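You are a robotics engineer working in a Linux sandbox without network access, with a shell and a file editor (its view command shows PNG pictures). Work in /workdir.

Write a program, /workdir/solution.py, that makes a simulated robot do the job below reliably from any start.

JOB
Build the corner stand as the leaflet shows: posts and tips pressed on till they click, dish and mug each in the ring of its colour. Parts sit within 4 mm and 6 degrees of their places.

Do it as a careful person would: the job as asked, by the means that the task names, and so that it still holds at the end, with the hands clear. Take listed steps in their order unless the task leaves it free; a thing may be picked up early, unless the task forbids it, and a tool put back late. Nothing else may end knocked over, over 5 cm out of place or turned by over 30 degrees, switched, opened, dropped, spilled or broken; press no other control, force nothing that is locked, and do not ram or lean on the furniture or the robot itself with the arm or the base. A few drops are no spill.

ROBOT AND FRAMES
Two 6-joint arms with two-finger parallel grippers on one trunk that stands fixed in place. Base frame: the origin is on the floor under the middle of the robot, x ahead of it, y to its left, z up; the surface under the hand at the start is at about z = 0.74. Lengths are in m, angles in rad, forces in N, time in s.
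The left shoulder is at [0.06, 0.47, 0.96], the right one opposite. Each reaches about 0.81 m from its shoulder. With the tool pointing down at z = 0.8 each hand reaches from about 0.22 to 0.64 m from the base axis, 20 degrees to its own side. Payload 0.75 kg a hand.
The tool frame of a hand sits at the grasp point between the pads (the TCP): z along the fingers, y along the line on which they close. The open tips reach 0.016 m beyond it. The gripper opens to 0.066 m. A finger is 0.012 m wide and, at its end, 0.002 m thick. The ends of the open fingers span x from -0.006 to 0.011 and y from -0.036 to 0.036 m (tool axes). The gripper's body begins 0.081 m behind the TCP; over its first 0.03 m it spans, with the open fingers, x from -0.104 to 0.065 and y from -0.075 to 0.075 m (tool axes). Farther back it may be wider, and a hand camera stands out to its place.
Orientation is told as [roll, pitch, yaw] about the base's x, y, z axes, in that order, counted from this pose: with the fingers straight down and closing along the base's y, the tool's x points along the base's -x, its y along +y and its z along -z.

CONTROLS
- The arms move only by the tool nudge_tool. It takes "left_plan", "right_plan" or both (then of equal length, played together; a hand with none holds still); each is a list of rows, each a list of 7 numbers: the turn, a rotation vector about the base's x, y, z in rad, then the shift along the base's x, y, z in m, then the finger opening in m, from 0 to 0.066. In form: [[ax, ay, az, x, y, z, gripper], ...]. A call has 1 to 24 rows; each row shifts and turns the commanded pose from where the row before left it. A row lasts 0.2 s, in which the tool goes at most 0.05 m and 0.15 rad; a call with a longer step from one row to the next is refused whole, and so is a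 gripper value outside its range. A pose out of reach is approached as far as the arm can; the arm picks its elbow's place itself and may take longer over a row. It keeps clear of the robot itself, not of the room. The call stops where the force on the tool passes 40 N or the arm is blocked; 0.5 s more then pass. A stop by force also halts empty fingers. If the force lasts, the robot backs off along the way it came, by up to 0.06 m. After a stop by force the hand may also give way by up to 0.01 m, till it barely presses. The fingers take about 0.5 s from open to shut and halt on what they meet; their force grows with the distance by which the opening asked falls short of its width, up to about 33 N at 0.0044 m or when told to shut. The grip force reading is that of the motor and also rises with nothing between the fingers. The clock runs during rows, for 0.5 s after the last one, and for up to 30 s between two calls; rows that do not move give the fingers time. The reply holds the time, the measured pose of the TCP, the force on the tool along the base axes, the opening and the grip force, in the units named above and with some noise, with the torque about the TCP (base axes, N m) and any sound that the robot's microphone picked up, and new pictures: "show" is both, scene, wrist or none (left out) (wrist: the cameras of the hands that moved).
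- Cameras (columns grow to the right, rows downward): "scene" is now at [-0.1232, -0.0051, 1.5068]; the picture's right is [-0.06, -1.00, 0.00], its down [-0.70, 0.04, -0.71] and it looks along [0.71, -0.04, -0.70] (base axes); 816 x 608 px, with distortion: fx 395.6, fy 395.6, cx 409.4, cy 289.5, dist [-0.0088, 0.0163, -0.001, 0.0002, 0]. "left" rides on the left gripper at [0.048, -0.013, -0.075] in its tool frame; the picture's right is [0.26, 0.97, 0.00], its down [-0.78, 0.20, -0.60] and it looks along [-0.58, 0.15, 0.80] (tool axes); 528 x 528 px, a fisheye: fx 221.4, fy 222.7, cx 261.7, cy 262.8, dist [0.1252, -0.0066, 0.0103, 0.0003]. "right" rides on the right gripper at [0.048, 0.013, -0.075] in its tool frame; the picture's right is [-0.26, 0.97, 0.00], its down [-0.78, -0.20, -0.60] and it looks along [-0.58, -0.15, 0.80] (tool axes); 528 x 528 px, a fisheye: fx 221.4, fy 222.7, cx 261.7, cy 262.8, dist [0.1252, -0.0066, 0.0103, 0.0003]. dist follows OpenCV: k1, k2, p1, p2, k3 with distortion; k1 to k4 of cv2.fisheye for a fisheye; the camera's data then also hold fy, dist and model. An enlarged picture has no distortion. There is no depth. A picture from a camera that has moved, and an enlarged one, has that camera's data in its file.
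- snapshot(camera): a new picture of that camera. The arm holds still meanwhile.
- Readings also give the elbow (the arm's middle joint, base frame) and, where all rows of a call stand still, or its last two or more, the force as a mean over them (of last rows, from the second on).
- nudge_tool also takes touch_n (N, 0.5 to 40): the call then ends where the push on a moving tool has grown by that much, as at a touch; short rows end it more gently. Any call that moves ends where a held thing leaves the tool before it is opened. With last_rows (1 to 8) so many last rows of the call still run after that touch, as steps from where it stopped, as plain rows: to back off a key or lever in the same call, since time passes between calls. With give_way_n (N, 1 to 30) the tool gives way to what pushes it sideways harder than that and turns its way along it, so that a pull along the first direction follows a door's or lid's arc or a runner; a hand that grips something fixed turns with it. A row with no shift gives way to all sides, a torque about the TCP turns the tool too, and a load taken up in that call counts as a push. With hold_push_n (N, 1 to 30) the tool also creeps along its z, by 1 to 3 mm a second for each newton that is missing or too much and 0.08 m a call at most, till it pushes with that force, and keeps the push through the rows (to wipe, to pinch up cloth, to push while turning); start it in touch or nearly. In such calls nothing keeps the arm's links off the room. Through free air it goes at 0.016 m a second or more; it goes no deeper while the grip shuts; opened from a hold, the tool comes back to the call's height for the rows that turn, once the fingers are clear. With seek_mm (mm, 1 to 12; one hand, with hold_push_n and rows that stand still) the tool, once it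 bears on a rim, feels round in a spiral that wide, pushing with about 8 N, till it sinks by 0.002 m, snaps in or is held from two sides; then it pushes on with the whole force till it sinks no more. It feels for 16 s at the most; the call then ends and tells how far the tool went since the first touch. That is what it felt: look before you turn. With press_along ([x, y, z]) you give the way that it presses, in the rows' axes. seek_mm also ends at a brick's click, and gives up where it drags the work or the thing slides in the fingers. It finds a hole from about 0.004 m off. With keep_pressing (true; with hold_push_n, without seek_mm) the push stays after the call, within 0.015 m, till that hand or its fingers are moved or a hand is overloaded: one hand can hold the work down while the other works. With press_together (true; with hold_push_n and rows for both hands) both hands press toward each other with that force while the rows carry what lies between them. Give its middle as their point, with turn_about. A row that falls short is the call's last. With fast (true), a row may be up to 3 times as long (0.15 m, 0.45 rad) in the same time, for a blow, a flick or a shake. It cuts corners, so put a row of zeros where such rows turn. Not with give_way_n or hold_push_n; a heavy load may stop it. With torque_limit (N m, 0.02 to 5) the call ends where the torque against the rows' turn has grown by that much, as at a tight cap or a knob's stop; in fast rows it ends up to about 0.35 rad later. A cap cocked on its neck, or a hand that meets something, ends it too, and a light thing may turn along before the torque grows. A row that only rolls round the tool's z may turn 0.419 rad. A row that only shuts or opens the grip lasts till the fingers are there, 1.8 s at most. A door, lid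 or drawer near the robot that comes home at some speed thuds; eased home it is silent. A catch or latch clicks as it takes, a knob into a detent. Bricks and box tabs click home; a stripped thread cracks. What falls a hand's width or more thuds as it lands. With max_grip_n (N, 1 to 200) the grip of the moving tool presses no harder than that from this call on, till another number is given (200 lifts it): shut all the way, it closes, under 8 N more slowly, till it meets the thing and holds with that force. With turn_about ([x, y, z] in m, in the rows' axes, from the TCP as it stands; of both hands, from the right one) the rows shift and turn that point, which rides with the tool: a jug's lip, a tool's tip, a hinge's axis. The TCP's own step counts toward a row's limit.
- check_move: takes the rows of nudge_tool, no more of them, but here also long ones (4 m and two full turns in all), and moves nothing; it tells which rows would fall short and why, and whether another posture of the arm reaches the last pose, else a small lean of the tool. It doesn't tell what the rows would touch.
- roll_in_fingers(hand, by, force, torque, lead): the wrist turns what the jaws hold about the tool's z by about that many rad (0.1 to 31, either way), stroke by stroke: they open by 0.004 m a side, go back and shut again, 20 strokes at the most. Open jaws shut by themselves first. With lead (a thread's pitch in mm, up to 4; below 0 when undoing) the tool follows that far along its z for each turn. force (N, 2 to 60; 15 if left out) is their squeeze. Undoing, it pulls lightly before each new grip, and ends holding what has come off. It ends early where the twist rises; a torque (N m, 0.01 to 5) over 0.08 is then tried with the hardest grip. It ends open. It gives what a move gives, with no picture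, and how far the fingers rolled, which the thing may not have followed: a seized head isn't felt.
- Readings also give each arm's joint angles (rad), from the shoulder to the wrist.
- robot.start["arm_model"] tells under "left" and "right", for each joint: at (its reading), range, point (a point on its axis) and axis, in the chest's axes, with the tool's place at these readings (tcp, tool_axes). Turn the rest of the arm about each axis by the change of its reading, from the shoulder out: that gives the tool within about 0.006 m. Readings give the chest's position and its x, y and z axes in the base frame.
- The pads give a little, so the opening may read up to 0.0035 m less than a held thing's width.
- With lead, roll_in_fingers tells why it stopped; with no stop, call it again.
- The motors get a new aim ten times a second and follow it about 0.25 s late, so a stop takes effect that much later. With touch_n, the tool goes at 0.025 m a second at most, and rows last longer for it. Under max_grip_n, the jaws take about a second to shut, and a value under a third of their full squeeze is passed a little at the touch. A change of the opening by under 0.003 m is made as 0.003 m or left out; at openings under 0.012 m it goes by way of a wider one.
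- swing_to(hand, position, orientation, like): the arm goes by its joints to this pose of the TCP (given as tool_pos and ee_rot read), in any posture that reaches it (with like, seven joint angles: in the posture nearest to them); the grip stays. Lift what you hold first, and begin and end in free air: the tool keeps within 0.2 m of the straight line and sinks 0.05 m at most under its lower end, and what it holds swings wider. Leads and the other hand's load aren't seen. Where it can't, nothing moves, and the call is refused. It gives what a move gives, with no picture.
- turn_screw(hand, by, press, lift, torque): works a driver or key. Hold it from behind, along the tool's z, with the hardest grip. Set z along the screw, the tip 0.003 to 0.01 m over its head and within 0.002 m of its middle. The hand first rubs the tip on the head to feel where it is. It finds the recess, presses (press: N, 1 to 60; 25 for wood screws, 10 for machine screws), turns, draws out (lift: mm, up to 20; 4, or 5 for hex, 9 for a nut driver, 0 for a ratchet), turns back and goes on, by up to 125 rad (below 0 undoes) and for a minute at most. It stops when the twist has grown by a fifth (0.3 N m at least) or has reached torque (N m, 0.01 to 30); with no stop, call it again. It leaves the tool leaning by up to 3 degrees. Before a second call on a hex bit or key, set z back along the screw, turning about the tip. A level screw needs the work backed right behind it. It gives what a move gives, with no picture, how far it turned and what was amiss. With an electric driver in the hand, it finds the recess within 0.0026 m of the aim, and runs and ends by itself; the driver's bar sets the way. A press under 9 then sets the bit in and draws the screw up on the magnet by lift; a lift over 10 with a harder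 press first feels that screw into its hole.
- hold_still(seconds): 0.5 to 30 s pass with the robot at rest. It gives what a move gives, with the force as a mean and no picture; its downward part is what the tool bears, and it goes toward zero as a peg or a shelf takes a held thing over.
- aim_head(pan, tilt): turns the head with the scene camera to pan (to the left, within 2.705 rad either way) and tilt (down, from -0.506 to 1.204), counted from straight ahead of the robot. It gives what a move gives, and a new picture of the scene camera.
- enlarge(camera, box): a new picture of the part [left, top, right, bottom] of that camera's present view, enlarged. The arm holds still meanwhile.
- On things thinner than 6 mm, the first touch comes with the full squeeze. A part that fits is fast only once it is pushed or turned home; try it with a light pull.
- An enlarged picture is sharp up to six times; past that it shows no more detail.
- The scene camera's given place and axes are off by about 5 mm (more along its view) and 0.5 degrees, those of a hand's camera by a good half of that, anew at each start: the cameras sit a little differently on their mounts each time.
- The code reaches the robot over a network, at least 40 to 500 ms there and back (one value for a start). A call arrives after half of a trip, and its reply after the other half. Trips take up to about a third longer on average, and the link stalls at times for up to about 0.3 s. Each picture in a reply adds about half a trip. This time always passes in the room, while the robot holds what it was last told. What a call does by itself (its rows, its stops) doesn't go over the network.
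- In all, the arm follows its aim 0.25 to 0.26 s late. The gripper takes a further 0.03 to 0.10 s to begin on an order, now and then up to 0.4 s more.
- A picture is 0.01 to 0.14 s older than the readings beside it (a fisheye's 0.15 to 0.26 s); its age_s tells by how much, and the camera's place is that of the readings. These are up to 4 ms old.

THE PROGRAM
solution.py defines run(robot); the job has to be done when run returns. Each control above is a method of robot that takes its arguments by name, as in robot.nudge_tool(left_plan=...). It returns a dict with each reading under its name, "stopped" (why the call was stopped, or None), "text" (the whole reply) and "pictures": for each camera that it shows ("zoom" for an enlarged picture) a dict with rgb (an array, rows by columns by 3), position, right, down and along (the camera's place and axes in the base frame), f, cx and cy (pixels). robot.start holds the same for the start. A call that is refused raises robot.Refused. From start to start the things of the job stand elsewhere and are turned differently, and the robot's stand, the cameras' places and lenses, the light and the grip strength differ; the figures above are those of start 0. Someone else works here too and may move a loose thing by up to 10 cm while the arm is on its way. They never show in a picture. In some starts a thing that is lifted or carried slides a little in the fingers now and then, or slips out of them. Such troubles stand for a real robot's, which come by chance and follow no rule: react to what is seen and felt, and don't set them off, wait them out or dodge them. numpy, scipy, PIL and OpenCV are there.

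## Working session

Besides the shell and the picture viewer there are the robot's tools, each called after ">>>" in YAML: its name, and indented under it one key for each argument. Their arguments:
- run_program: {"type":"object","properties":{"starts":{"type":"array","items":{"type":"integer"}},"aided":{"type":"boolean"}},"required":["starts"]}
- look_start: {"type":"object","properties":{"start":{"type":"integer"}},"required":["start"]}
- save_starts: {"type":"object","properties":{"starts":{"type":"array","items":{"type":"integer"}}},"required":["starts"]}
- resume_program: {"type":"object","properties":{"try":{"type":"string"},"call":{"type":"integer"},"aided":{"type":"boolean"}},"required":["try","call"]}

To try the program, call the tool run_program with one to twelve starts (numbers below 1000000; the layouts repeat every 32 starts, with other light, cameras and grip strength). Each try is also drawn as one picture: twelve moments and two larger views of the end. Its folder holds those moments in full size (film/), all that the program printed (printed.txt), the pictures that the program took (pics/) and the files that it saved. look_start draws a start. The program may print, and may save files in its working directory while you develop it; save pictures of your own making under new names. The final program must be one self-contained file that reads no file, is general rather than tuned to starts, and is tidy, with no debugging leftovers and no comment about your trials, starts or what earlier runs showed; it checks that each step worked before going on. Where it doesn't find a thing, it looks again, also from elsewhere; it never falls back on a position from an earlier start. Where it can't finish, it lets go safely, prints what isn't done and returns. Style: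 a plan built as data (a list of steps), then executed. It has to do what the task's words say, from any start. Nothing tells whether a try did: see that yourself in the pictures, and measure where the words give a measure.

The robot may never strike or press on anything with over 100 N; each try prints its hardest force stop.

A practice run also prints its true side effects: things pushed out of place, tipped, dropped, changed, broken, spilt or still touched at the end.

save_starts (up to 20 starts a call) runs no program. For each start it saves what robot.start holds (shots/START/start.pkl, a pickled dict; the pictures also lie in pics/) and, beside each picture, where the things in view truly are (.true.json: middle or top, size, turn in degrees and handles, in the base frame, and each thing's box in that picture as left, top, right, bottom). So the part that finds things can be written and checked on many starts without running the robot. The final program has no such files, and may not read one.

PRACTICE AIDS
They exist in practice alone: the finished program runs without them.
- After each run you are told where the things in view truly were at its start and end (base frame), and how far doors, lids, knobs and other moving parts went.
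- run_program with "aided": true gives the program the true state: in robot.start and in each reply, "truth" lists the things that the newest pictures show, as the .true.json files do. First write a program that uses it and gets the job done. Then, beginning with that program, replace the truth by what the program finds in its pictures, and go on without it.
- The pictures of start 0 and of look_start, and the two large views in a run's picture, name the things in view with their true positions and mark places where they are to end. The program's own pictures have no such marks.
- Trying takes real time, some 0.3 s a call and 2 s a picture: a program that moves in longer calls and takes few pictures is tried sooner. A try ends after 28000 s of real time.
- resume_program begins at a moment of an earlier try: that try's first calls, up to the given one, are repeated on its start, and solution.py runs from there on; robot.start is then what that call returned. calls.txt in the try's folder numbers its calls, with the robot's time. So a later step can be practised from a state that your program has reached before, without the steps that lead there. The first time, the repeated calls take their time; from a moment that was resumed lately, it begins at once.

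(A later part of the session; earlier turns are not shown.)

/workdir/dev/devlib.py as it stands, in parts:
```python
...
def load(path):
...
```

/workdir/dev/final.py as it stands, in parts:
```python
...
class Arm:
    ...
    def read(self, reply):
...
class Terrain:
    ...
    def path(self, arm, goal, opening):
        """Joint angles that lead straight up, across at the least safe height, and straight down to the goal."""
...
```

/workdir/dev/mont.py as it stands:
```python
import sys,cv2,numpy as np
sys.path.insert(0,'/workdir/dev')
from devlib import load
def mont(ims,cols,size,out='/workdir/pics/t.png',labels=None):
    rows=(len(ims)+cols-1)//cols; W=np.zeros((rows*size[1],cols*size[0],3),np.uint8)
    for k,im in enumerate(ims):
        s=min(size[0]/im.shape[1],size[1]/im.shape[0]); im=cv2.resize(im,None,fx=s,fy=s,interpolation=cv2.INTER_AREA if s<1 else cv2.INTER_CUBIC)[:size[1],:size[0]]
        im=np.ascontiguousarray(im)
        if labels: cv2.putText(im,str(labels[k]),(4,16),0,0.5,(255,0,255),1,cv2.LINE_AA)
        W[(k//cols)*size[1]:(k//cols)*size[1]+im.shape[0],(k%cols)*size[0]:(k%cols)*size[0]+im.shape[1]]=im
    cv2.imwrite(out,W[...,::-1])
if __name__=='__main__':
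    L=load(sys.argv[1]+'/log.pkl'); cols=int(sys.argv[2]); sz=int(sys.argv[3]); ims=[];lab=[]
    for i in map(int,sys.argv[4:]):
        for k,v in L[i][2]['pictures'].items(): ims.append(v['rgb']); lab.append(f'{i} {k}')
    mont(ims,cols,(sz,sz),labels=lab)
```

```bash
cd /workdir; cat src/d_vision.py; cat src/b_solids.py | sed -n 95,190p
```

```text
# ----------------------------------------------------------------------------
# Pictures, and fitting the models' edges to them
# ----------------------------------------------------------------------------

GRADIENT_UNIT = 1e-4


def camera_pose(picture):
    u, _, v = np.linalg.svd(np.array([picture["right"], picture["down"], picture["along"]], float).T)
    return pose(picture["position"], u @ v)


def features(rgb):
    """Brightness, orange against blue and green, on the scale of LOOKS."""
    red, green, blue = np.moveaxis(np.float32(rgb), -1, 0)
    total = red + green + blue + 30
    return np.stack([0.12 * np.log(total / 3), (red - blue) / total, (green - (red + blue) / 2) / total], -1)


def sample(image, pixels):
    flat = np.asarray(pixels, np.float32).reshape(-1, 2)
    grid = np.resize(flat, (len(flat) // 1024 + 1, 1024, 2))
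    values = cv2.remap(image, grid, None, cv2.INTER_LINEAR, borderMode=cv2.BORDER_REPLICATE)
    return values.reshape(-1, image.shape[2])[:len(flat)].reshape(*np.shape(pixels)[:-1], image.shape[2])


class Rig:
    """What a camera rides on."""

    def __init__(self, frame):
        self.pose = frame


class View:
    """A picture taken by a camera that sits at `mount` on `rig`."""

    def __init__(self, picture, rig, mount=np.eye(4)):
        self.rig, self.mount = rig, mount
        self.focal = np.array([picture["f"], picture.get("fy", picture["f"])], float)
        self.middle = np.array([picture["cx"], picture["cy"]], float)
        self.model, self.dist = picture.get("model"), picture.get("dist")
        self.rgb = np.ascontiguousarray(picture["rgb"], np.uint8)
        self.size = np.array(self.rgb.shape[1::-1])
        self.gradients = {}

    @property
    def pose(self):
        return self.rig.pose @ self.mount

    @property
    def eye(self):
        return self.pose[:3, 3]

    def project(self, points):
        p = apply(inv(self.pose), points)
        if self.model == "fisheye":
            angle = np.arctan2(np.hypot(p[..., :1], p[..., 1:2]), p[..., 2:])
            xy = unit(p[..., :2]) * angle * np.polyval([*self.dist[::-1], 1], angle ** 2)
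        else:
            xy = p[..., :2] / np.maximum(p[..., 2:], 1e-4)
            if self.model:
                k1, k2, p1, p2, k3 = self.dist
                r2 = np.minimum((xy ** 2).sum(-1, keepdims=True), 4.0)
                xy = xy * (np.polyval([k3, k2, k1, 1], r2) + 2 * xy @ [[p2], [p1]]) + r2 * [p2, p1]
        return xy * self.focal + self.middle

    def rays(self, pixels):
        xy = (pixels - self.middle) / self.focal
        if self.model == "fisheye":
            angles = np.linspace(0, 1.7, 600)
            angle = np.interp(norm(xy, axis=1), angles * np.polyval([*self.dist[::-1], 1], angles ** 2), angles)
            local = np.c_[unit(xy) * np.sin(angle)[:, None], np.cos(angle)]
        else:
            if self.model:
                xy = cv2.undistortPoints(xy[:, None], np.eye(3), np.array(self.dist, float))[:, 0]
            local = unit(np.c_[xy, np.ones(len(xy))])
        return local @ self.pose[:3, :3].T

    def shows(self, pixels, border=4):
        inside = ((pixels > border) & (pixels < self.size - 1 - border)).all(-1)
        if self.model == "fisheye":
            inside &= norm(pixels - self.middle, axis=-1) < 275
        return inside

    def scale_at(self, point):
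        """About how many pixels a metre takes at that point."""
        return self.focal[0] / norm(point - self.eye)

    def detail(self, point):
        """The same, but nothing where the point is not in the picture."""
        return self.scale_at(point) * self.shows(self.project(point), 15)

    def gradient(self, blur):
        """The steps of the features along the rows and the columns, as high as they are at an edge.

        It takes little memory: it counts in whole GRADIENT_UNITs, and is the smaller the more it is blurred.
        """
        if blur not in self.gradients:
            down, right = np.gradient(cv2.GaussianBlur(features(self.rgb), (0, 0), blur), axis=(0, 1))
            steps = np.dstack([right, down]) * float(2.5 * np.hypot(blur, 1) / GRADIENT_UNIT)
            self.gradients[blur] = cv2.resize(steps, (self.size // int(blur)).tolist()).astype(np.int16)
        return self.gradients[blur]


class Edges:
    """The points of a thing's edges at which a view should show a change of colour."""

    def __init__(self, view, thing, things, spacing=5.0):
        self.view, self.thing = view, thing
        eye, scale = view.eye, view.scale_at(thing.centre)
        pieces = [piece for solid in thing.solids
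                  for piece in solid.edges(apply(inv(thing.pose), eye), max(spacing / scale, 0.0006))]
        local, along = (np.vstack(part) for part in zip(*pieces))
        points, along = apply(thing.pose, local), along @ thing.pose[:3, :3].T
        shown = view.shows(view.project(points)) & ((points - eye) @ view.pose[:3, Z] > 0.005)
        local, points, along = local[shown], points[shown], along[shown]
        across = unit(np.cross(points - eye, along))
        beside = points + np.multiply.outer([-2.5 / scale - 0.0003, -0.0003, 0.0003, 2.5 / scale + 0.0003], across)
        depth, material, owner = (a.reshape(4, -1) for a in cast(things, eye, unit(beside - eye).reshape(-1, 3)))
        changes = np.nan_to_num(np.diff(LOOK[material], axis=0))
        change, (before, size, after) = changes[1], norm(changes, axis=2)
        front = np.argmin(depth[1:3], axis=0) + 1, np.arange(len(points))
        wooden = WOODEN[material].all(0)
        keep = ((owner[front] == things.index(thing)) & (abs(depth[front] - norm(points - eye, axis=1)) < 0.008)
                & (size > 0.05) & (np.maximum(before, after) < np.where(wooden, 0.6, 0.35) * size))
        for fickle, foils in FICKLE.items():
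            keep &= (material != MATERIAL[fickle]).all(0) | np.isin(material, [MATERIAL[foil] for foil in foils]).any(0)
        self.local, self.change, self.wooden = local[keep], change[keep], wooden[keep]
        self.outward = -np.diff((owner[1:3, keep] == things.index(thing)).astype(int), axis=0)[0]
        self.pixels = self.targets = view.project(points[keep])
        self.normals = unit(view.project(points[keep] + 1e-4 * along[keep]) - self.pixels)[:, ::-1] * [1, -1]
        side = view.project(points[keep] + 1e-4 * across[keep]) - self.pixels
        self.normals *= np.sign((side * self.normals).sum(1, keepdims=True))
        self.found = np.zeros(len(self.local), bool)

    def __len__(self):
        return len(self.local)

    def strength(self, steps, some=slice(None)):
        """The share of the expected change that is in these steps; between two kinds of wood any change counts."""
        change = np.float32(self.change[some])
        expected = (steps * (change / (change ** 2).sum(1, keepdims=True))).sum(-1)
        return np.where(self.wooden[some], np.hypot(2 * steps[..., 0], steps[..., 1]) / 0.13, expected)

    def search(self, reach):
        """Looks up to `reach` pixels across each edge for the change of colour."""
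        offsets = np.arange(-reach - 4, reach + 4.1, 0.5)[:, None]
        line, along = self.pixels + offsets[..., None] * self.normals, self.normals[:, ::-1] * [1, -1]
        strip = np.mean([sample(self.view.rgb, line + k * along) for k in (-1.5, 0, 1.5)], axis=0)
        step = self.strength(8 * gaussian_filter1d(features(strip), 2.0, axis=0, order=1))
        peak = (step >= np.roll(step, 1, 0)) & (step > np.roll(step, -1, 0)) & (abs(offsets) <= reach)
        merit = np.where(peak, np.minimum(step, 1.2) * np.exp(-(offsets / (1.3 * reach)) ** 2), 0)
        best, points = merit.argmax(0), np.arange(len(self))
        self.found = (merit[best, points] > 0) & (step[best, points] > 0.17)
        # The features tell which edge it is, but lean toward its dark side: the plain colours tell where it lies.
        slope = norm(gaussian_filter1d(strip, 1.5, axis=0, order=1), axis=-1)
        best = np.where(abs(offsets - offsets[best, 0]) <= 1.5, slope, 0).argmax(0).clip(1, len(offsets) - 2)
        before, top, after = (slope[best + k, points] for k in (-1, 0, 1))
        offset = offsets[best, 0] + 0.25 * np.clip((before - after) / np.minimum(before - 2 * top + after, -1e-9), -1, 1)
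        self.targets = self.pixels + np.where(self.found, offset, 0)[:, None] * self.normals

    def errors(self):
        return ((self.targets - self.view.project(apply(self.thing.pose, self.local))) * self.normals).sum(1)

    def contrast(self, gradient, pixels, some=slice(None)):
        """For each set of places of the points: how well the edges show there, 1 at best."""
        steps = sample(gradient, (pixels + 0.5) * (gradient.shape[1::-1] / self.view.size) - 0.5)
        x, y = np.float32(GRADIENT_UNIT * self.normals[some]).T[..., None]
        across = self.strength(x * steps[..., :3] + y * steps[..., 3:], some)
        along = self.strength(y * steps[..., :3] - x * steps[..., 3:], some)
        return np.clip(2.5 * (across - abs(along)), -0.3, 1).mean(-1)

    def motion(self, body):
        """How the points move in the picture with a twist of a body."""
        sign = self.thing.moves_with(body) - (body is self.view.rig)
        if not sign:
            return np.zeros((len(self), 2, 6))
        points = apply(self.thing.pose, self.local)
        here = self.view.project(points)
        shift = np.stack([self.view.project(points + 1e-5 * axis) - here for axis in np.eye(3)], -1) / 1e-5
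        return sign * np.concatenate([shift, np.cross((points - body.pose[:3, 3])[:, None], shift)], -1)

    def slopes(self, free):
        """How the errors fall with a twist of each free body."""
        return np.hstack([np.einsum("ij,ijk->ik", self.normals, self.motion(body)) for body in free])


def all_edges(views, things, subjects):
    return [edges for view in views for thing in subjects if len(edges := Edges(view, thing, things))]


def likeness(views, things, subjects):
    """How well the subjects' edges show in the pictures (1 at best), and how many points of them are in sight."""
    edges = all_edges(views, things, subjects)
    count = sum(map(len, edges))
    return sum(len(e) * e.contrast(e.view.gradient(1), e.pixels) for e in edges) / (count + 3), count


def move_body(body, twist, things):
    """Twists a body, and with it what it holds."""
    before = body.pose
    body.pose = twisted(before, twist)
    for thing in things:
        if thing is not body and thing.moves_with(body):
            thing.pose = body.pose @ inv(before) @ thing.pose


def hunt(views, things, subjects, body, covariance, effort=1.0):
    """Tries many likely twists of a body, and applies the one that lays the edges best on the pictures."""
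    edges = all_edges(views, things, subjects)
    if not edges:
        return
    some = slice(None, None, sum(map(len, edges)) // 200 + 1)
    root = np.linalg.cholesky(covariance)
    motions = [e.motion(body)[some] @ root for e in edges]
    shares = np.array([len(m) for m in motions]) / sum(map(len, motions))
    random, best = np.random.default_rng(0), np.zeros((1, 6))
    for width, count in zip((1.3, 0.45, 0.2, 0.1), (effort * np.array([4000, 2000, 1000, 1000])).astype(int)):
        tries = np.vstack([best, np.resize(best, (count, 6)) + width * random.standard_normal((count, 6))])
        score = -0.004 * (tries ** 2).sum(1)
        for e, motion, share in zip(edges, motions, shares):
            blur = 2 ** int(np.log2(np.clip(width * np.median(norm(motion, axis=(1, 2))) / 2.5, 1, 8)))
            for batch in np.array_split(np.arange(len(tries)), len(tries) // 1000 + 1):
                pixels = e.pixels[some] + np.tensordot(tries[batch], motion, (1, 2))
                score[batch] += share * e.contrast(e.view.gradient(blur), pixels, some)
        best = tries[np.argsort(-score)[:25]]
    move_body(body, root @ best[0], things)


def fit(views, things, subjects, priors, reaches=(8, 5, 3), starts=None):
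    """Moves the bodies in `priors` (body: covariance) till the subjects' edges lie on the pictures.

    `starts` has the poses from which some priors count. Returns the covariance of each body.
    """
    free = list(priors)
    firmness = block_diag(*[inv(priors[body]) for body in free])
    moved = np.concatenate([twist_between((starts or {}).get(body, body.pose), body.pose) for body in free])
    for reach in reaches:
        edges = all_edges(views, things, subjects)
        for e in edges:
            e.search(reach)
        slopes = [e.slopes(free) for e in edges]
        for width in (0.6 * reach, 0.35 * reach, 0.25 * reach):
            normal, pull = firmness.copy(), -firmness @ moved
            for e, slope in zip(edges, slopes):
                noise = np.hypot(1.0, 0.00025 * e.view.scale_at(e.thing.centre))
                errors = e.errors()
                weight = e.found / (1 + (errors / width) ** 2) ** 2 / noise ** 2
                # A whole outline may show a little too wide or too narrow: that tells nothing of the distance.
                swell = weight * e.outward
                weighted = slope.T * weight - np.outer(slope.T @ swell, swell) / (swell @ e.outward + 2 / noise ** 2)
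                normal += weighted @ slope
                pull += weighted @ errors
            step = np.linalg.solve(normal, pull)
            moved = moved + step
            for body, twist in zip(free, step.reshape(-1, 6)):
                move_body(body, twist, things)
    covariance = inv(normal)
    return {body: covariance[6 * k:6 * k + 6, 6 * k:6 * k + 6] for k, body in enumerate(free)}


def scan(view, things, floors, kind, attitudes, within):
    """Scores and poses at which one more thing, resting on one of the floors, would fit the picture."""
    grid = np.mgrid[0:view.size[1]:3, 0:view.size[0]:3][::-1]
    pixels = grid.reshape(2, -1).T
    rays = view.rays(pixels)
    depth, material, _ = cast(floors, view.eye, rays)
    spots = view.eye + rays * np.minimum(depth, 9)[:, None]
    explained = np.isfinite(cast([thing for thing in things if thing not in floors], view.eye, rays)[0])
    explained = cv2.dilate(explained.reshape(grid.shape[1:]).astype(np.float32), np.ones((3, 3)))
    gradient = view.gradient(1.5 if kind in ROUND else 2.5)
    gradient = gradient * (1 - cv2.resize(explained, gradient.shape[1::-1]))[..., None]
    usable = np.flatnonzero(view.shows(pixels) & within(spots))
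    patches = np.c_[pixels // (0.25 * view.focal), material][usable]
    guesses = []
    for patch in np.unique(patches, axis=0):
        places = spots[usable[(patches == patch).all(1)]]
        middle, floor = places.mean(0), "table or tray" if kind == "base" else list(LOOKS)[int(patch[2])]
        backdrop = Thing("floor", pose(middle), [box((-2, 2), (-2, 2), (-0.02, 0), floor)])
        for attitude in attitudes:
            thing = Thing(kind, pose(middle) @ attitude)
            edges = Edges(view, thing, [thing, backdrop], 3.0)
            if len(edges) < 10:
                continue
            points, shifts = apply(thing.pose, edges.local), places - middle
            for count, keep in ((14, len(shifts) // 30 + 10), (60, 25)):
                some = slice(None, None, max(1, len(points) // count))
                scores = edges.contrast(gradient, view.project(points[some] + shifts[:, None]), some)
                order = np.argsort(-scores)[:keep]
                shifts, scores = shifts[order], scores[order]
            guesses += zip(scores, pose(shifts) @ thing.pose)
    return guesses


def colouring(view, things, thing):
    """How well a view shows a thing's colours; the base must not show a shelf's ring, nor a tray the table's wood."""
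    pixels = view.project(thing.centre) + thing.size * view.scale_at(thing.centre) * DISC
    pixels = pixels[view.shows(pixels)]
    _, material, owner = cast(things, view.eye, view.rays(pixels))
    own, shown = owner == things.index(thing), features(sample(view.rgb, pixels))[:, 1:]
    if not own.any():
        return 1.0
    orange, green = shown[own].T
    if thing.kind == "base":
        return max(0, 1 - 20 * np.mean((orange < -0.15) | (green > 0.12)))
    if thing.kind == "tray":
        return np.clip(1.5 - 2 * np.mean(orange > np.percentile(shown[:, 0], (10, 75)).mean()), 0, 1)
    hues = LOOK[material[own], 1:]
    coloured = norm(hues, axis=1) > 0.2
    right = coloured & ((shown[own] * hues).sum(1) > 0.35 * (hues ** 2).sum(1))
    return min(1, 1.3 * (right.sum() + 1) / (coloured.sum() + 1))
    def crossing(self, eye, rays):
        """Where the rays enter and leave the hull."""
        height = self.planes[:, :3] @ eye + self.planes[:, 3]
        rate = rays @ self.planes[:, :3].T
        t = -height / np.where(rate == 0, 1e-12, rate)
        return np.where(rate < 0, t, -np.inf).max(1), np.where(rate >= 0, t, np.inf).min(1)

    def cast(self, eye, rays):
        enter, leave = self.crossing(eye, rays)
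        if self.hollow:
            start, end = self.hollow.crossing(eye, rays)
            enter = np.where((start <= enter) & (enter < end), end, enter)
        return np.where((0 < enter) & (enter < leave), enter, np.inf), np.full(len(rays), self.material)

    def edges(self, eye, spacing):
        for line in self.outlines:
            for a, b in zip(line[:-1], line[1:]):
                count = max(1, round(norm(b - a) / spacing))
                share = ((np.arange(count) + 0.5) / count)[:, None]
                yield a + share * (b - a), np.tile(unit(b - a), (count, 1))


def box(x, y, z, material):
    return Block(list(itertools.product(x, y, z)), material)


def level(outline, z):
    return np.c_[outline, np.full(len(outline), z)]


class Thing:
    """A rigid body with a pose; it moves with its holder: a hand, or the part that it has been put on."""

    def __init__(self, kind, frame, solids=None):
        self.kind, self.pose, self.holder = kind, frame, None
        self.fast = self.home = False  # whether it has clicked, and whether it is known to sit as it should
        self.reshape(solids or SHAPES[kind])

    def reshape(self, solids):
        self.solids = solids
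        corners = np.vstack([solid.corners() for solid in solids])
        self.middle = (corners.min(0) + corners.max(0)) / 2
        self.size = norm(corners - self.middle, axis=1).max()

    @property
    def place(self):
        return self.pose[:3, 3]

    @property
    def centre(self):
        return apply(self.pose, self.middle)

    @property
    def in_hand(self):
        return self.holder is not None and self.holder.kind == "hand"

    @property
    def lies(self):
        return abs(self.pose[2, 2]) < 0.5

    @property
    def corners(self):
        return apply(self.pose, np.vstack([solid.corners() for solid in self.solids]))

    @property
    def root(self):
        return self.holder.root if self.holder else self

    def moves_with(self, body):
        return body is self or (self.holder is not None and self.holder.moves_with(body))


def cast(things, eye, rays):
    """For each ray: how far it goes, the material it meets and the index of that thing."""
    depth = np.full(len(rays), np.inf)
    material, owner = np.full(len(rays), MATERIAL["room"]), np.full(len(rays), -1)
    for index, thing in enumerate(things):
        offset = thing.centre - eye
        near = np.flatnonzero(offset @ offset - np.maximum(rays @ offset, 0) ** 2 < thing.size ** 2)
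        if not len(near):
            continue
        local_eye, local_rays = apply(inv(thing.pose), eye), rays[near] @ thing.pose[:3, :3]
        for solid in thing.solids:
            t, seen = solid.cast(local_eye, local_rays)
            nearer = t < depth[near]
            which = near[nearer]
            depth[which], material[which], owner[which] = t[nearer], seen[nearer], index
    return depth, material, owner


def heights(things, spots):
    """For each spot on the table: how high the things over it reach, and the index of the topmost one."""
    eye = np.array([0.5, 0.0, 1000.0])
    rays = unit(level(spots, TABLE_TOP) - eye)
    depth, _, owner = cast(things, eye, rays)
    return np.maximum(eye[2] + rays[:, 2] * depth, TABLE_TOP), owner
```

View /workdir/pics/t.png

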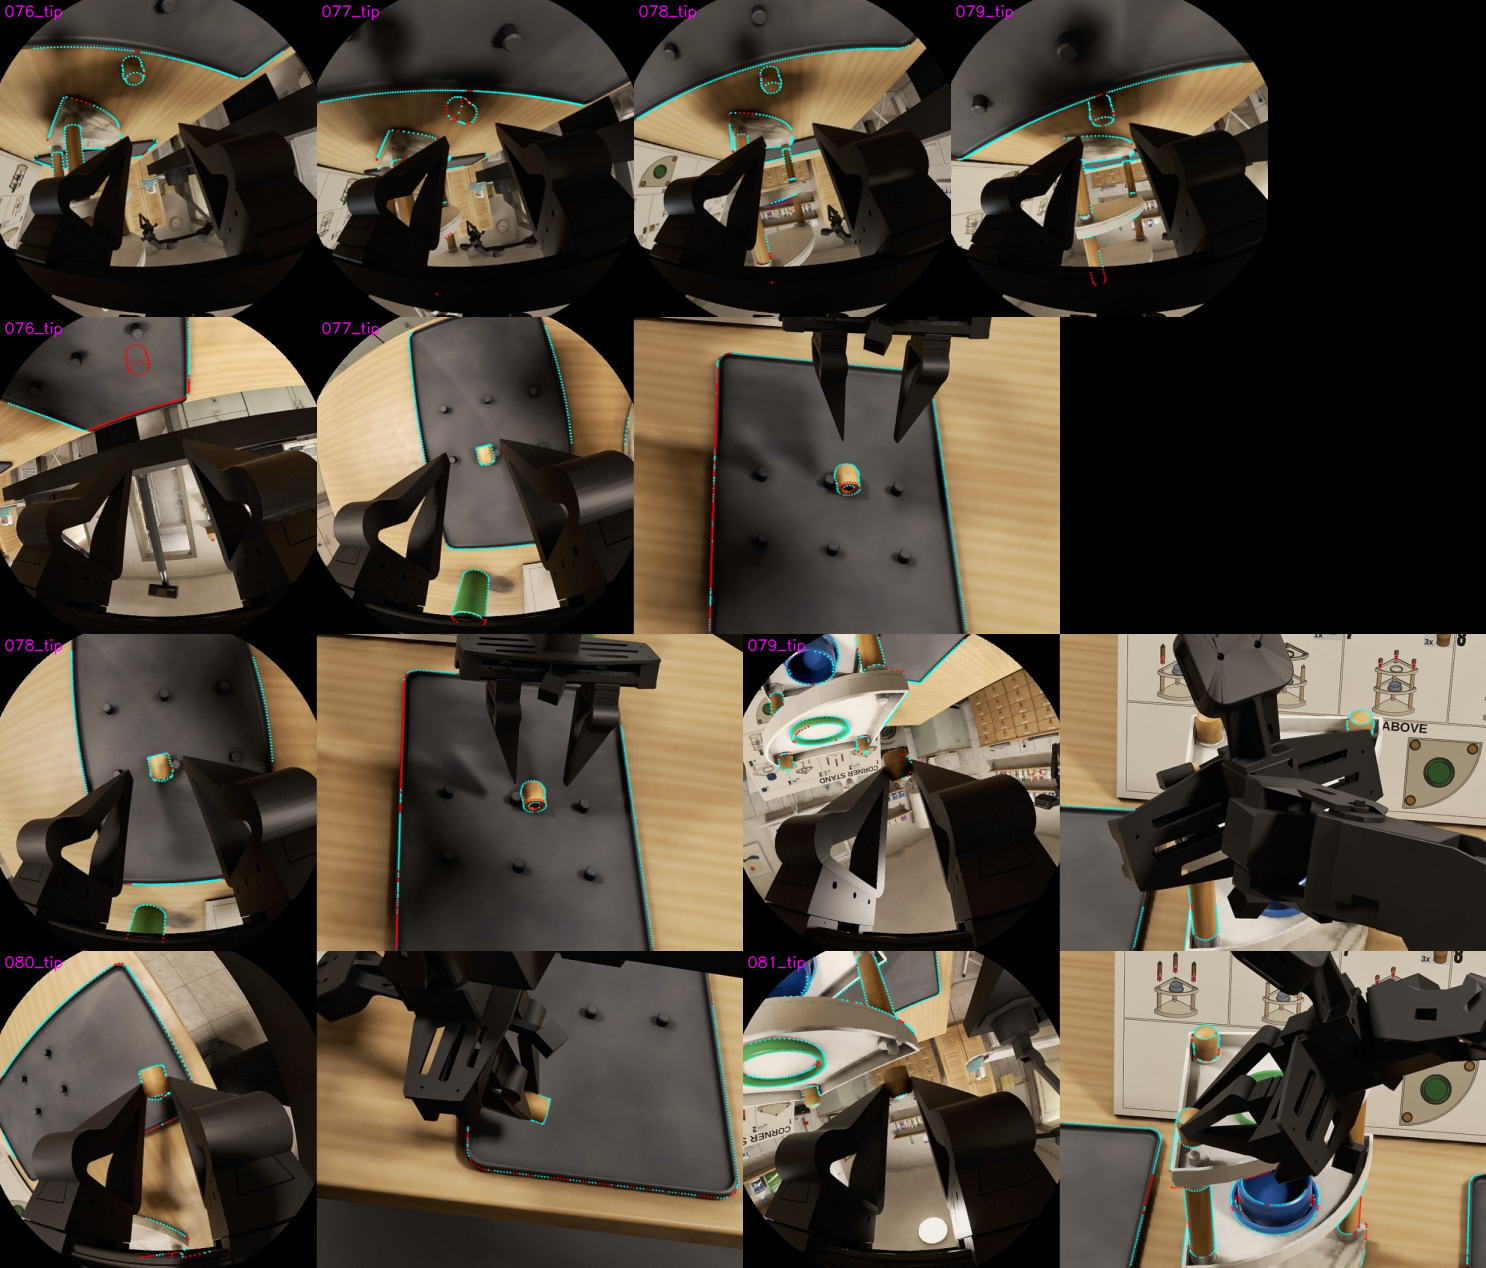

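```bash
cd /workdir; python3 - <<'E'
import glob,re
for d in sorted(glob.glob('runs/0[23][0-9]_*')):
    try: L=open(d+'/dev.log').read().replace('\n ',' \n').split('\n')
    except: continue
    txt=open(d+'/dev.log').read()
    for m in re.finditer(r'(\d+)\s+\d+ ways \[([^\]]*)\]',txt):
        v=[float(x) for x in m[2].split()]
        if max(v[1:])>v[0]-0.05: print(d,m[1],'cur %.2f alt %.2f (raw %.2f) n%d'%(v[0],max(v[1:]),max(v[1:])+.1,len(v)), 'idx',v.index(max(v[1:])))
E
cat dev/sub.py; cat dev/core.py | head -80; cat old/patch_entry.py
```

```text
def sub(path, a, b):
    path='/workdir/'+path; s=open(path).read(); assert s.count(a)==1, (path,s.count(a),a); open(path,'w').write(s.replace(a,b))
def between(path, a, b, new):
    path='/workdir/'+path; s=open(path).read(); i=s.index(a); j=s.index(b,i+1) if b else len(s); open(path,'w').write(s[:i]+new+s[j:])
import glob,pickle,json,os,sys
sys.path.insert(0,'/workdir/dev')
_S=os.environ.get('SRC','src')
for _f in sorted(_S+'/'+f for f in os.listdir('/workdir/'+_S) if f.endswith('.py')):
    exec(compile(open('/workdir/'+_f).read(),_f,'exec'))
from devlib import load, Rec
def LOG(*a): pass
def support(e,tol=1.5): return int((e.found&(abs(e.errors())<tol)).sum())
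Edges.support=support
from mont import mont
np.set_printoptions(precision=4, suppress=True, linewidth=170)
def flat_pose(x,y,z,yaw=0.): return pose((x,y,z))@about(Z,yaw)
def mm(t): return (np.array(t)*[1e3,1e3,1e3,57.3,57.3,57.3][:len(t)]).round(1)
def truth_things(ts):
    out=[Thing('table',flat_pose(0,0,0.74))]
    for t in ts:
        n=t['name']; c=np.array(t['centre']); z=c[2]-t['size'][2]/2; yaw=np.radians(t['yaw']-90)
        k={'marble stand base':'base','bamboo post':'post','post tip':'tip','round soap dish':'dish','tooth mug':'mug','black shelf tray':'tray','black post tray':'tray'}.get(n,'tray' if 'tray' in n else n)
        if 'leaflet' in n: out.append(Thing('leaflet',flat_pose(c[0],c[1],0.74,np.radians(t['yaw']+90))@pose((-0.0965,0,0)))); continue
        if k not in SHAPES: continue
        if t['tilt']==0: z=t['foot_top_z'][0]
        P=flat_pose(c[0],c[1],z,yaw)
        if k in('base','soap shelf','mug shelf'): P=P@pose((-0.07,-0.07,0))
        if t['tilt']>80 and k=='tip': P=flat_pose(c[0],c[1],0.74,np.pi/2)@lying('tip',1)[0]
        out.append(Thing(k,P))
    return out
def draw(view,edges,scale=1):
    im=view.rgb.astype(np.uint8).copy(); im=cv2.resize(im,None,fx=scale,fy=scale,interpolation=cv2.INTER_CUBIC) if scale!=1 else im
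    for e in edges:
        if e.view is not view or not len(e.local): continue
        px=view.project(apply(e.thing.pose,e.local)); ok=e.found&(abs(e.errors())<1.5)
        for p,o in zip(px,ok):
            q=((p+0.5)*scale-0.5)*16
            cv2.circle(im,(int(q[0]),int(q[1])),18,(0,255,255) if o else (255,0,0),-1,cv2.LINE_AA,4)
    return im
def shapes_for(g):
    keep=dict(G); G.update(g); S=make_shapes(); G.update(keep); return S
def calibrate(groups, keys, rounds=6, G=None):
    """groups: list of (views, things, subjects, priors)"""
    from scipy.spatial import cKDTree
    G=dict(G or globals()['G'])
    def setshapes(G):
        S=shapes_for(G)
        for _,things,_,_ in groups:
            for t in things:
                if t.kind in S: t.reshape(S[t.kind])
        return S
    for rd in range(rounds):
        setshapes(G); reach=[8,6,4,3,3,3,3,3,3,3][rd]
        H=np.eye(len(keys))/0.003**2; g=np.zeros(len(keys)); tot=[0,0,0]
        SS=[shapes_for({**G,k:G[k]+2e-5}) for k in keys]
        for views,things,subjects,priors in groups:
            fit(views,things,subjects,priors,(reach,reach)); free=list(priors); E=all_edges(views,things,subjects)
            for e in E: e.search(reach)
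            Js=[];Jg=[];w=[];er=[]
            for e in E:
                eye=apply(inv(e.thing.pose),e.view.eye); sp=max(5/e.view.scale_at(e.thing.centre),0.0006)
                base=e.view.project(apply(e.thing.pose,e.local)); cols=[]
                for S in SS:
                    P=np.vstack([p for s in S[e.thing.kind] for p,_ in s.edges(eye,sp)])
                    d,i=cKDTree(P).query(e.local); c=((e.view.project(apply(e.thing.pose,P[i]))-base)*e.normals).sum(1)/2e-5
                    cols.append(np.where(d<1e-4,c,0))
                Jg.append(np.array(cols).T); Js.append(e.slopes(free)); r=e.errors(); er.append(r); w.append(e.found/(1+(r/(0.4*reach))**2)**2)
                tot[0]+=len(r); tot[1]+=e.support(); tot[2]+=(np.minimum(abs(r),1.5)*e.found).sum()
            Js,Jg,w,er=np.vstack(Js),np.vstack(Jg),np.concatenate(w),np.concatenate(er)
            A=Js.T@(w[:,None]*Js)+block_diag(*[inv(priors[b]) for b in free]); B=Js.T@(w[:,None]*Jg); Ai=inv(A)
            H+=Jg.T@(w[:,None]*Jg)-B.T@Ai@B; g+=Jg.T@(w*er)-B.T@Ai@(Js.T@(w*er))
        st=np.linalg.solve(H,g)
        for k,s in zip(keys,st): G[k]+=s
        print(rd,tot[0],tot[1],'mean err %.3f'%(tot[2]/tot[0]))
    setshapes(G)
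    print(' '.join('%s=%.2f(%.2f)'%(k,G[k]*1e3,s*1e3) for k,s in zip(keys,np.sqrt(np.diag(inv(H))))))
    return G
def upgrade(b):
    b.scene.__dict__.setdefault('floors',[('table','tray'),FLAT])
    for t in b.scene.things: t.reshape(SHAPES[t.kind]); t.__dict__.setdefault('home',bool(t.holder and not t.in_hand))
def load_state(run,call):
    u=pickle.Unpickler(open(f'/workdir/runs/{run}/state{call:03d}.pk','rb')); u.persistent_load=lambda p:None
    b,_=u.load(); upgrade(b); return b
def load_look(path):
def leaflet_plan():
    return [Step("tip", "mug shelf", (*peg, STUD_FOOT), depth=0.009, tight=0.005) for peg in PEGS]
Builder.early_route=lambda self:None
def _truth(arm,seat,tag):
    r=arm.robot.snapshot(camera=arm.name); T=r['truth']
    sh=[t for t in T if t['name']=='mug shelf']; tips=[t for t in T if t['name']=='post tip']
    if not sh or not tips: return LOG('  T',tag,'none')
    c=np.array(sh[0]['centre']); S=flat_pose(c[0],c[1],c[2]-.013,np.radians(sh[0]['yaw']-90))@pose((-.07,-.07,0)); peg=apply(S,seat.offset[:3,3])
    t=min(tips,key=lambda t:norm(np.array(t['centre'])-peg)); d=mm(np.array(t['centre'])-peg-(0,0,.011))
    LOG('  T',tag,'true',d,t['tilt'],'shelf',c[2],sh[0]['tilt'],'est',mm(twist_between(seat.pose,arm.held.pose)[:5]) if arm.held else '','F',arm.reading('ft_force'))
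    return d
_fit_on=Hands.fit_on; _n=[0]
def fit_on(self,arm,seat):
    part=arm.held; arm.clicked=False; _n[0]+=1
    def look():
        try: self.scene.look(arm,part,seat.support)
        except Trouble as t: LOG('   trouble',t)
    self.travel(arm, arm.bringing(seat.pose, seat.depth + 0.035)); look()
    for k,r in enumerate((0.0028,0.002,0.0013,0.0007)):
        a=2.4*k+1.3*_n[0]; fumble=pose((r*np.cos(a),r*np.sin(a),0))
        for height in (0.014, 0.007):
            arm.move(arm.bringing(seat.pose, seat.depth + height), stride=0.01); _truth(arm,seat,'up') if height>0.01 else None; look()
        goal, foot = fumble @ arm.bringing(seat.pose, seat.tight), held_foot(arm)
        arm.settle(raised(goal, seat.depth - seat.tight + 0.004), foot, tries=5)
        LOG('OFFSET',mm(fumble[:3,3]),'lean %.2f'%np.arccos(-arm.pose[2,2]),'toolx',arm.pose[:2,0].round(1))
        arm.move(pose(apply(goal, foot) - apply(arm.pose, foot)) @ arm.pose, stride=0.005, free=False)
        arm.press(arm.pose, foot, [1.5]); _truth(arm,seat,'1.5'); look(); LOG('   seen',mm(twist_between(seat.pose,part.pose)[:5]))
        self.press_in_grip(arm,seat); d=_truth(arm,seat,'8'); look(); LOG('   seen',mm(twist_between(seat.pose,part.pose)[:5]))
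        if arm.clicked or (k>1 and d is not None and d[2]<6.5): break
        arm.press(arm.pose,foot,[0])
    part.pose = seat.pose if arm.clicked else resting(part.pose, seat.pose[2, 3] + seat.tight)
    part.fast=arm.clicked; part.home=True; self.let_go(arm, seat.support); _truth(arm,seat,'free')
Hands.fit_on=fit_onTraceback (most recent call last):
  File "<stdin>", line 7, in <module>
ValueError: could not convert string to float: 'np.float64(0.68),'
```

```bash
cd /workdir; grep -n "out of reach" -B8 runs/032_start31/dev.log | cut -c1-200 | head -70; sed -n 1,94p src/b_solids.py
```

```text
263-571 1476   press 28.0 [ 0.3  0.  -1.4 -0.  -0.2 -0. ] F [ 1.2  2.4 29.7]
264-572 1479   press 32.0 [ 0.3  0.  -1.6 -0.  -0.2 -0. ] F [ 3.9  2.1 34.5]
265-573 1481   press 0 [-0.1  0.2  1.4  0.1 -0.1  0.1] F [-1.6 -0.3  0.2]
266-577 1488   look#81 q [0.9  0.67] hand [ 0.2 -0.1 -0.1  0.   0.1  0. ]  part [-0.  -0.3  0.2] err [3.7 0.6 0.2] tilt 0
267-577 1488   down [-0.1 -0.2  0.2 -0.2  0.9  0.8]
268-577 1488 ROUTE tip on the x right cost 4.2 lean 0.67 w20 [ 0.322 -0.22   0.755] [ 1.2  -0.83  1.93 -0.97  0.81 -0.68]
269-582 1500 ways [0.68 0.42 0.24 0.22 0.44 0.38 0.57 0.58 0.58 0.21 0.32 0.17 0.26 0.33]
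270-582 1501   look#82 q [0.94 0.68] hand [ 0.3 -0.7  0.  -0.  -0.4 -0.1]  part [-0.2 -2.6 -0. ] err [ 2.1 -0.8  0.5] tilt 84
271:583 1503 PRINT Trouble: the right arm stopped: right hand out of reach, approached as far as the arm can
272-593 1519 ROUTE tip on the x right cost 5.2 lean 0.67 w20 [ 0.321 -0.225  0.755] [ 1.2  -0.84  1.95 -0.98  0.8  -0.66]
273-598 1532 ways [0.75 0.48 0.36 0.22 0.42 0.32 0.67 0.66 0.66 0.32 0.22 0.09 0.32 0.36]
274-598 1532   look#83 q [0.95 0.75] hand [-0.3 -1.5 -0.5 -0.  -0.3 -0.2]  part [-0.4  0.8 -0. ] err [ 1.9 -0.3  0.5] tilt 84
275:599 1534 PRINT Trouble: the right arm stopped: right hand out of reach, approached as far as the arm can
276-608 1548 ROUTE tip on the x right cost 6.0 lean 0.67 w20 [ 0.321 -0.225  0.755] [ 1.2  -0.84  1.95 -0.99  0.8  -0.67]
277-613 1559 ways [0.79 0.48 0.4  0.25 0.4  0.23 0.66 0.69 0.71 0.29 0.23 0.15 0.23 0.4 ]
278-613 1560   look#84 q [0.95 0.78] hand [-0.3 -1.6 -0.3 -0.1 -0.4 -0.2]  part [-0.7  0.6  0. ] err [ 1.9 -0.7  0.5] tilt 84
279:614 1561 PRINT Trouble: the right arm stopped: right hand out of reach, approached as far as the arm can
280-623 1576 ROUTE tip on the x right cost 6.6 lean 0.77 w20 [ 0.321 -0.225  0.755] [ 1.24 -0.79  1.93 -1.04  0.89 -0.58]
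281:625 1584 PRINT Trouble: the right arm stopped: right hand out of reach, approached as far as the arm can


# ----------------------------------------------------------------------------
# Solids: they cast rays, give their edges and tell how near a point is
# ----------------------------------------------------------------------------

# How each material looks: brightness (steel has none of its own), orange against blue, green.
LOOKS = {
    "table": (0.62, 0.18, 0.03), "tray": (0.52, 0.0, 0.0), "marble": (0.63, 0.02, 0.0),
    "white": (0.65, 0.01, 0.0), "bamboo": (0.57, 0.32, 0.02), "end grain": (0.6, 0.25, 0.02),
    "steel": (np.nan, 0.02, 0.0), "mirrored bamboo": (0.51, 0.26, 0.02), "hole": (0.45, 0.0, 0.0),
    "blue": (0.58, -0.33, -0.02), "green": (0.55, 0.02, 0.26),
    "robot": (0.42, 0.0, 0.0), "finger": (0.45, 0.04, 0.0), "paper": (0.63, 0.04, 0.01), "room": (0.60, 0.04, 0.0),
    "table or tray": (0.57, 0.09, 0.015), "blue inside": (0.52, -0.34, -0.02), "green inside": (0.46, 0.02, 0.24)}
MATERIAL = {name: number for number, name in enumerate(LOOKS)}
LOOK = np.array(list(LOOKS.values()))
WOODEN = np.isin(list(LOOKS), ("table", "bamboo", "end grain"))
# Materials whose look varies, and the only ones against which their edges can be relied on.
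FICKLE = {"robot": (), "room": ("blue", "green"), "steel": ("bamboo", "end grain", "mirrored bamboo")}


class Lathe:
    """A body of revolution about an upright axis; the profile lists (radius, height, material)."""

    def __init__(self, profile, centre=(0.0, 0.0)):
        self.centre = np.array([*centre, 0.0])
        self.r, self.z = np.array([p[:2] for p in profile], float).T
        self.materials = [MATERIAL[p[2]] for p in profile[1:]]

    def bands(self):
        return zip(self.r[:-1], self.z[:-1], self.r[1:], self.z[1:], self.materials)

    def corners(self):
        reach = self.r.max()
        return self.centre + list(itertools.product((-reach, reach), (-reach, reach),
                                                    (self.z.min(), self.z.max())))

    def cast(self, eye, rays):
        ex, ey, ez = eye - self.centre
        dx, dy, dz = rays.T
        depth, seen = np.full(len(rays), np.inf), np.zeros(len(rays), int)
        for r0, z0, r1, z1, material in self.bands():
            with np.errstate(all="ignore"):
                if z0 == z1:
                    t = (z0 - ez) / dz
                    r = np.hypot(ex + t * dx, ey + t * dy)
                    hits = [(t, (r - r0) * (r - r1) <= 0)]
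                else:
                    slope = (r1 - r0) / (z1 - z0)
                    r = r0 + slope * (ez - z0)
                    a = dx * dx + dy * dy - (slope * dz) ** 2
                    b = ex * dx + ey * dy - r * slope * dz
                    root = np.sqrt(b * b - a * (ex * ex + ey * ey - r * r))
                    hits = [(t, (ez + t * dz - z0) * (ez + t * dz - z1) <= 0)
                            for t in ((-b - root) / a, (-b + root) / a)]
                for t, within in hits:
                    nearer = within & (t > 0) & (t < depth)
                    depth[nearer], seen[nearer] = t[nearer], material
        return depth, seen

    def edges(self, eye, spacing):
        """Points and directions along the rings and along the outline as seen from eye."""
        for r, z in set(zip(self.r, self.z)):
            if r > 0:
                angle = np.linspace(0, 2 * np.pi, max(12, int(2 * np.pi * r / spacing)), False)
                out = np.stack([np.cos(angle), np.sin(angle), 0 * angle], -1)
                yield self.centre + r * out + z * UP, np.cross(UP, out)
        ex, ey, ez = eye - self.centre
        for r0, z0, r1, z1, _ in self.bands():
            if z0 == z1:
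                continue
            slope = (r1 - r0) / (z1 - z0)
            cosine = (r0 + slope * (ez - z0)) / max(np.hypot(ex, ey), 1e-9)
            count = round(np.hypot(r1 - r0, z1 - z0) / spacing)
            if abs(cosine) < 1 and count:
                share = ((np.arange(count) + 0.5) / count)[:, None]
                for side in (-1, 1):
                    angle = np.arctan2(ey, ex) + side * np.arccos(cosine)
                    out = np.array([np.cos(angle), np.sin(angle), 0.0])
                    a, b = r0 * out + z0 * UP, r1 * out + z1 * UP
                    yield self.centre + a + share * (b - a), np.tile(unit(b - a), (count, 1))


class Block:
    """The convex hull of some points; a hollow is a second block cut out of it from above."""

    def __init__(self, points, material, outlines=(), hollow=None):
        self.points = np.array(points, float)
        self.planes = np.unique(ConvexHull(self.points).equations.round(7), axis=0)
        self.material, self.outlines, self.hollow = MATERIAL[material], outlines, hollow

    def corners(self):
        return self.points
```

```bash
cd /workdir; python3 - <<'E'
import glob,re
for d in sorted(glob.glob('runs/0[23][0-9]_*')):
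    try: txt=open(d+'/dev.log').read().replace('np.float64(','').replace('),',' ').replace(')]',']')
    except: continue
    for m in re.finditer(r'(\d+)\s+\d+ ways \[([^\]]*)\]',txt):
        v=[float(x) for x in m[2].split()]
        if max(v[1:])>v[0]-0.03: print(d,m[1],'cur %.2f alt %.2f (raw %.2f) n%d'%(v[0],max(v[1:]),max(v[1:])+.1,len(v)), 'idx',v.index(max(v[1:])))
E
grep -n "^ *5[7-9][0-9]\|^ *6[0-5][0-9]" runs/032_start31/dev.log | sed -n 18,60p | cut -c1-170; sed -n 80,200p dev/core.py; python3 - <<'E'
import sys; sys.path.insert(0,'/workdir/dev')
from core import *
L=load('runs/032_start31') if True else None
print(type(L),len(L))
E
```

```text
runs/025_start7 494 cur 0.37 alt 0.65 (raw 0.75) n3 idx 2
279:614 1561 PRINT Trouble: the right arm stopped: right hand out of reach, approached as far as the arm can
280:623 1576 ROUTE tip on the x right cost 6.6 lean 0.77 w20 [ 0.321 -0.225  0.755] [ 1.24 -0.79  1.93 -1.04  0.89 -0.58]
281:625 1584 PRINT Trouble: the right arm stopped: right hand out of reach, approached as far as the arm can
282:634 1598 ROUTE tip on the x right cost 7.0 lean 0.67 w20 [ 0.321 -0.225  0.755] [ 1.19 -0.85  1.95 -0.98  0.81  2.46]
283:640 1610 ways [0.85 0.55 0.42 0.12 0.21 0.15 0.42 0.76 0.74 0.22 0.25 0.15 0.4  0.41]
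284:640 1611   look#85 q [0.9  0.86] hand [-0.8 -1.1 -2.1 -0.1 -0.9 -0.2]  part [-0.6  2.2  0. ] err [1.6 0.4 0.5] tilt 84
285:644 1616 ways [0.78 0.31 0.34 0.33 0.29 0.21 0.31 0.68 0.69 0.16 0.2  0.11 0.22 0.35]
286:644 1617   look#86 q [0.86 0.78] hand [-0.4 -0.3 -0.1  0.1  0.1 -0.1]  part [-1.   0.6 -0. ] err [0.5 0.7 0.5] tilt 84
287:647 1620   grasp miss [-0.3  0.1 -0.5 -0.6 -1.  -0. ]
288:649 1624  deliver seat [0.396 0.145 0.964] gap 17.8 [ 1.05 -0.7   0.86  0.16  0.5   2.87]
289:654 1638   look#87 q [0.87 0.92] hand [-0.2  0.   0.7 -0.3  0.1  0.1]  inhand [ 0.1 -0.4  2.   0.9  6.   1.9] err [2.1 0.8 0.9] tilt 7
290:658 1653   look#88 q [0.87 0.82] hand [ 0.3 -0.  -0.6 -0.1  0.1  0.1]  inhand [-0.2 -0.1  0.3  0.2  0.1  0.2] err [ 3.2  1.1 -0.5] tilt 1
def load_look(path):
    u=pickle.Unpickler(open(path,'rb')); u.persistent_load=lambda p:None
    sc,arm,part,views,subjects=u.load()
    for v in views: v.rgb=cv2.imdecode(v.rgb,1)
    for t in sc.things: t.reshape(SHAPES[t.kind])
    return sc,arm,part,views,subjectsTraceback (most recent call last):
  File "<stdin>", line 6, in <module>
ValueError: could not convert string to float: 'np.float32(0.3'
Traceback (most recent call last):
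  File "<stdin>", line 3, in <module>
  File "/workdir/dev/devlib.py", line 93, in load
    with open(path,'rb') as f:
         ~~~~^^^^^^^^^^^
IsADirectoryError: [Errno 21] Is a directory: 'runs/032_start31'
```

```bash
cd /workdir; python3 - <<'E'
import glob,re
for d in sorted(glob.glob('runs/0[23][0-9]_*')):
    try: txt=open(d+'/dev.log').read()
    except: continue
    txt=re.sub(r'np\.float\d+\(([^)]*)\),?',r'\1',txt)
    for m in re.finditer(r'(\d+)\s+\d+ ways \[([^\]]*)\]',txt):
        v=[float(x) for x in m[2].split()]
        if max(v[1:])>v[0]-0.03: print(d,m[1],'cur %.2f alt %.2f (raw %.2f) n%d'%(v[0],max(v[1:]),max(v[1:])+.1,len(v)), 'idx',v.index(max(v[1:])))
E
sed -n 60,125p dev/devlib.py
```

```text
runs/025_start7 494 cur 0.37 alt 0.65 (raw 0.75) n3 idx 2
runs/029_start13 776 cur 0.30 alt 0.31 (raw 0.41) n3 idx 1
runs/029_start13 866 cur 0.23 alt 0.25 (raw 0.35) n3 idx 2
runs/029_start13 925 cur 0.02 alt 0.22 (raw 0.32) n3 idx 2
runs/029_start13 1159 cur 0.21 alt 0.20 (raw 0.30) n3 idx 2
runs/029_start2 611 cur 0.61 alt 0.64 (raw 0.74) n3 idx 2
runs/029_start31 634 cur 0.60 alt 0.61 (raw 0.71) n3 idx 1
runs/029_start31 648 cur 0.68 alt 0.69 (raw 0.79) n3 idx 1
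runs/032_start13 538 cur 0.30 alt 0.30 (raw 0.40) n14 idx 0
runs/032_start22 562 cur 0.40 alt 0.41 (raw 0.51) n4 idx 3
runs/032_start22 576 cur 0.37 alt 0.58 (raw 0.68) n4 idx 1
runs/032_start30 73 cur 0.55 alt 0.54 (raw 0.64) n14 idx 6
runs/032_start30 980 cur 0.22 alt 0.29 (raw 0.39) n14 idx 11
runs/032_start30 1036 cur 0.15 alt 0.31 (raw 0.41) n14 idx 1
runs/032_start30 1092 cur 0.21 alt 0.31 (raw 0.41) n14 idx 1
runs/032_start30 1148 cur 0.24 alt 0.29 (raw 0.39) n14 idx 1
runs/032_start30 1252 cur 0.17 alt 0.20 (raw 0.30) n14 idx 2
        xy=(np.asarray(uv,float)-s.c)/s.f
        if s.model=='fisheye':
            td=np.hypot(xy[...,0],xy[...,1]); t=td.copy(); k=s.k
            for _ in range(20):
                t2=t*t; t=t-(t*(1+t2*(k[0]+t2*(k[1]+t2*(k[2]+t2*k[3]))))-td)/(1+t2*(3*k[0]+t2*(5*k[1]+t2*(7*k[2]+9*t2*k[3]))))
            X=np.concatenate([xy*(np.sin(t)/np.maximum(td,1e-9))[...,None],np.cos(t)[...,None]],-1)
        else:
            if s.model=='radial':
                k=s.k; u=xy.copy()
                for _ in range(8):
                    x,y=u[...,0],u[...,1]; r2=x*x+y*y; g=1+r2*(k[0]+r2*(k[1]+r2*k[4]))
                    u=u+xy-np.stack([x*g+2*k[2]*x*y+k[3]*(r2+2*x*x), y*g+k[2]*(r2+2*y*y)+2*k[3]*x*y],-1)
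                xy=u
            X=np.concatenate([xy,np.ones_like(xy[...,:1])],-1); X/=np.linalg.norm(X,axis=-1,keepdims=True)
        return X@s.R
    def onz(s, uv, z):
        d=s.ray(uv); return s.p+d*((z-s.p[2])/d[...,2:])
class Rec:
    """wraps the robot and logs calls + replies (pictures as png bytes)"""
    def __init__(s, robot, name='log.pkl'):
        s._r=robot; s.start=robot.start; s.Refused=robot.Refused; s._f=open(name,'wb'); s.n=0
        s._put('start',{},robot.start)
    def _put(s,name,kw,r):
        import cv2
        r=dict(r); r['pictures']={k:{**v,'rgb':cv2.imencode('.jpg',v['rgb'],[1,97])[1]} for k,v in r.get('pictures',{}).items()}
        pickle.dump((name,kw,r),s._f); s._f.flush()
    def __getattr__(s,name):
        def call(**kw):
            r=getattr(s._r,name)(**kw); s.n+=1; s._put(name,kw,r); return r
        return call
def load(path):
    import cv2
    out=[]
    with open(path,'rb') as f:
        while True:
            try: n,kw,r=pickle.load(f)
            except EOFError: break
            for v in r['pictures'].values(): v['rgb']=cv2.imdecode(v['rgb'],1)
            out.append((n,kw,r))
    return out
def corners(t):
    c=np.array(t['centre']); s=np.array(t['size'])/2
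    g=np.array([[a,b,d] for a in(-1,1) for b in(-1,1) for d in(-1,1)])*s
    return c+g@rz(np.radians(t['yaw'])).T
def box_pnp(cam, things, shape):
    from scipy.optimize import least_squares
    ts=[t for t in things if 'box' in t and t['tilt']==0 and 'tray' not in t['name'] and min(t['box'][:2])>0 and t['box'][2]<shape[1]-1 and t['box'][3]<shape[0]-1]
    if len(ts)<3: return None
    C=np.array([corners(t) for t in ts]); B=np.array([t['box'] for t in ts],float)
    def res(x):
        uv=cam.moved(x[:3],x[3:]).proj(C)
        return (np.concatenate([uv.min(1),uv.max(1)],1)-B).ravel()
    o=least_squares(res,np.zeros(6),loss='soft_l1',x_scale=0.01)
    return o.x, np.sqrt(np.mean(o.fun**2)), len(ts), o.fun.reshape(-1,4).mean(0)
class RawArm:
    def __init__(s, robot, hand):
        s.robot, s.h = robot, hand; s.r = robot.start; s.p, s.R = pose(s.r, hand); s.g = s.r[hand+'_finger_gap']; s.g=min(s.g,0.066)
        s.qc = ik(hand, s.p, s.R, joints(s.r, hand))
    def to(s, p, R, g=None, n=None, step=0.04, still=0, **kw):
        if g is not None: s.g = g
        d = np.array(p)-s.p; w = lg(R@s.R.T)
        n = n or max(1,int(np.ceil(max(np.linalg.norm(d)/step, np.linalg.norm(w)/0.13))))
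        rows=[[*map(float,w/n),*map(float,d/n),float(s.g)]]*n+[[0,0,0,0,0,0,float(s.g)]]*still
        for i in range(0,len(rows),24):
            s.r = s.robot.nudge_tool(**{s.h+'_plan':rows[i:i+24]}, **kw)
        s.p, s.R = np.array(p,float), R; s.qc = ik(s.h, s.p, s.R, joints(s.r, s.h))
```

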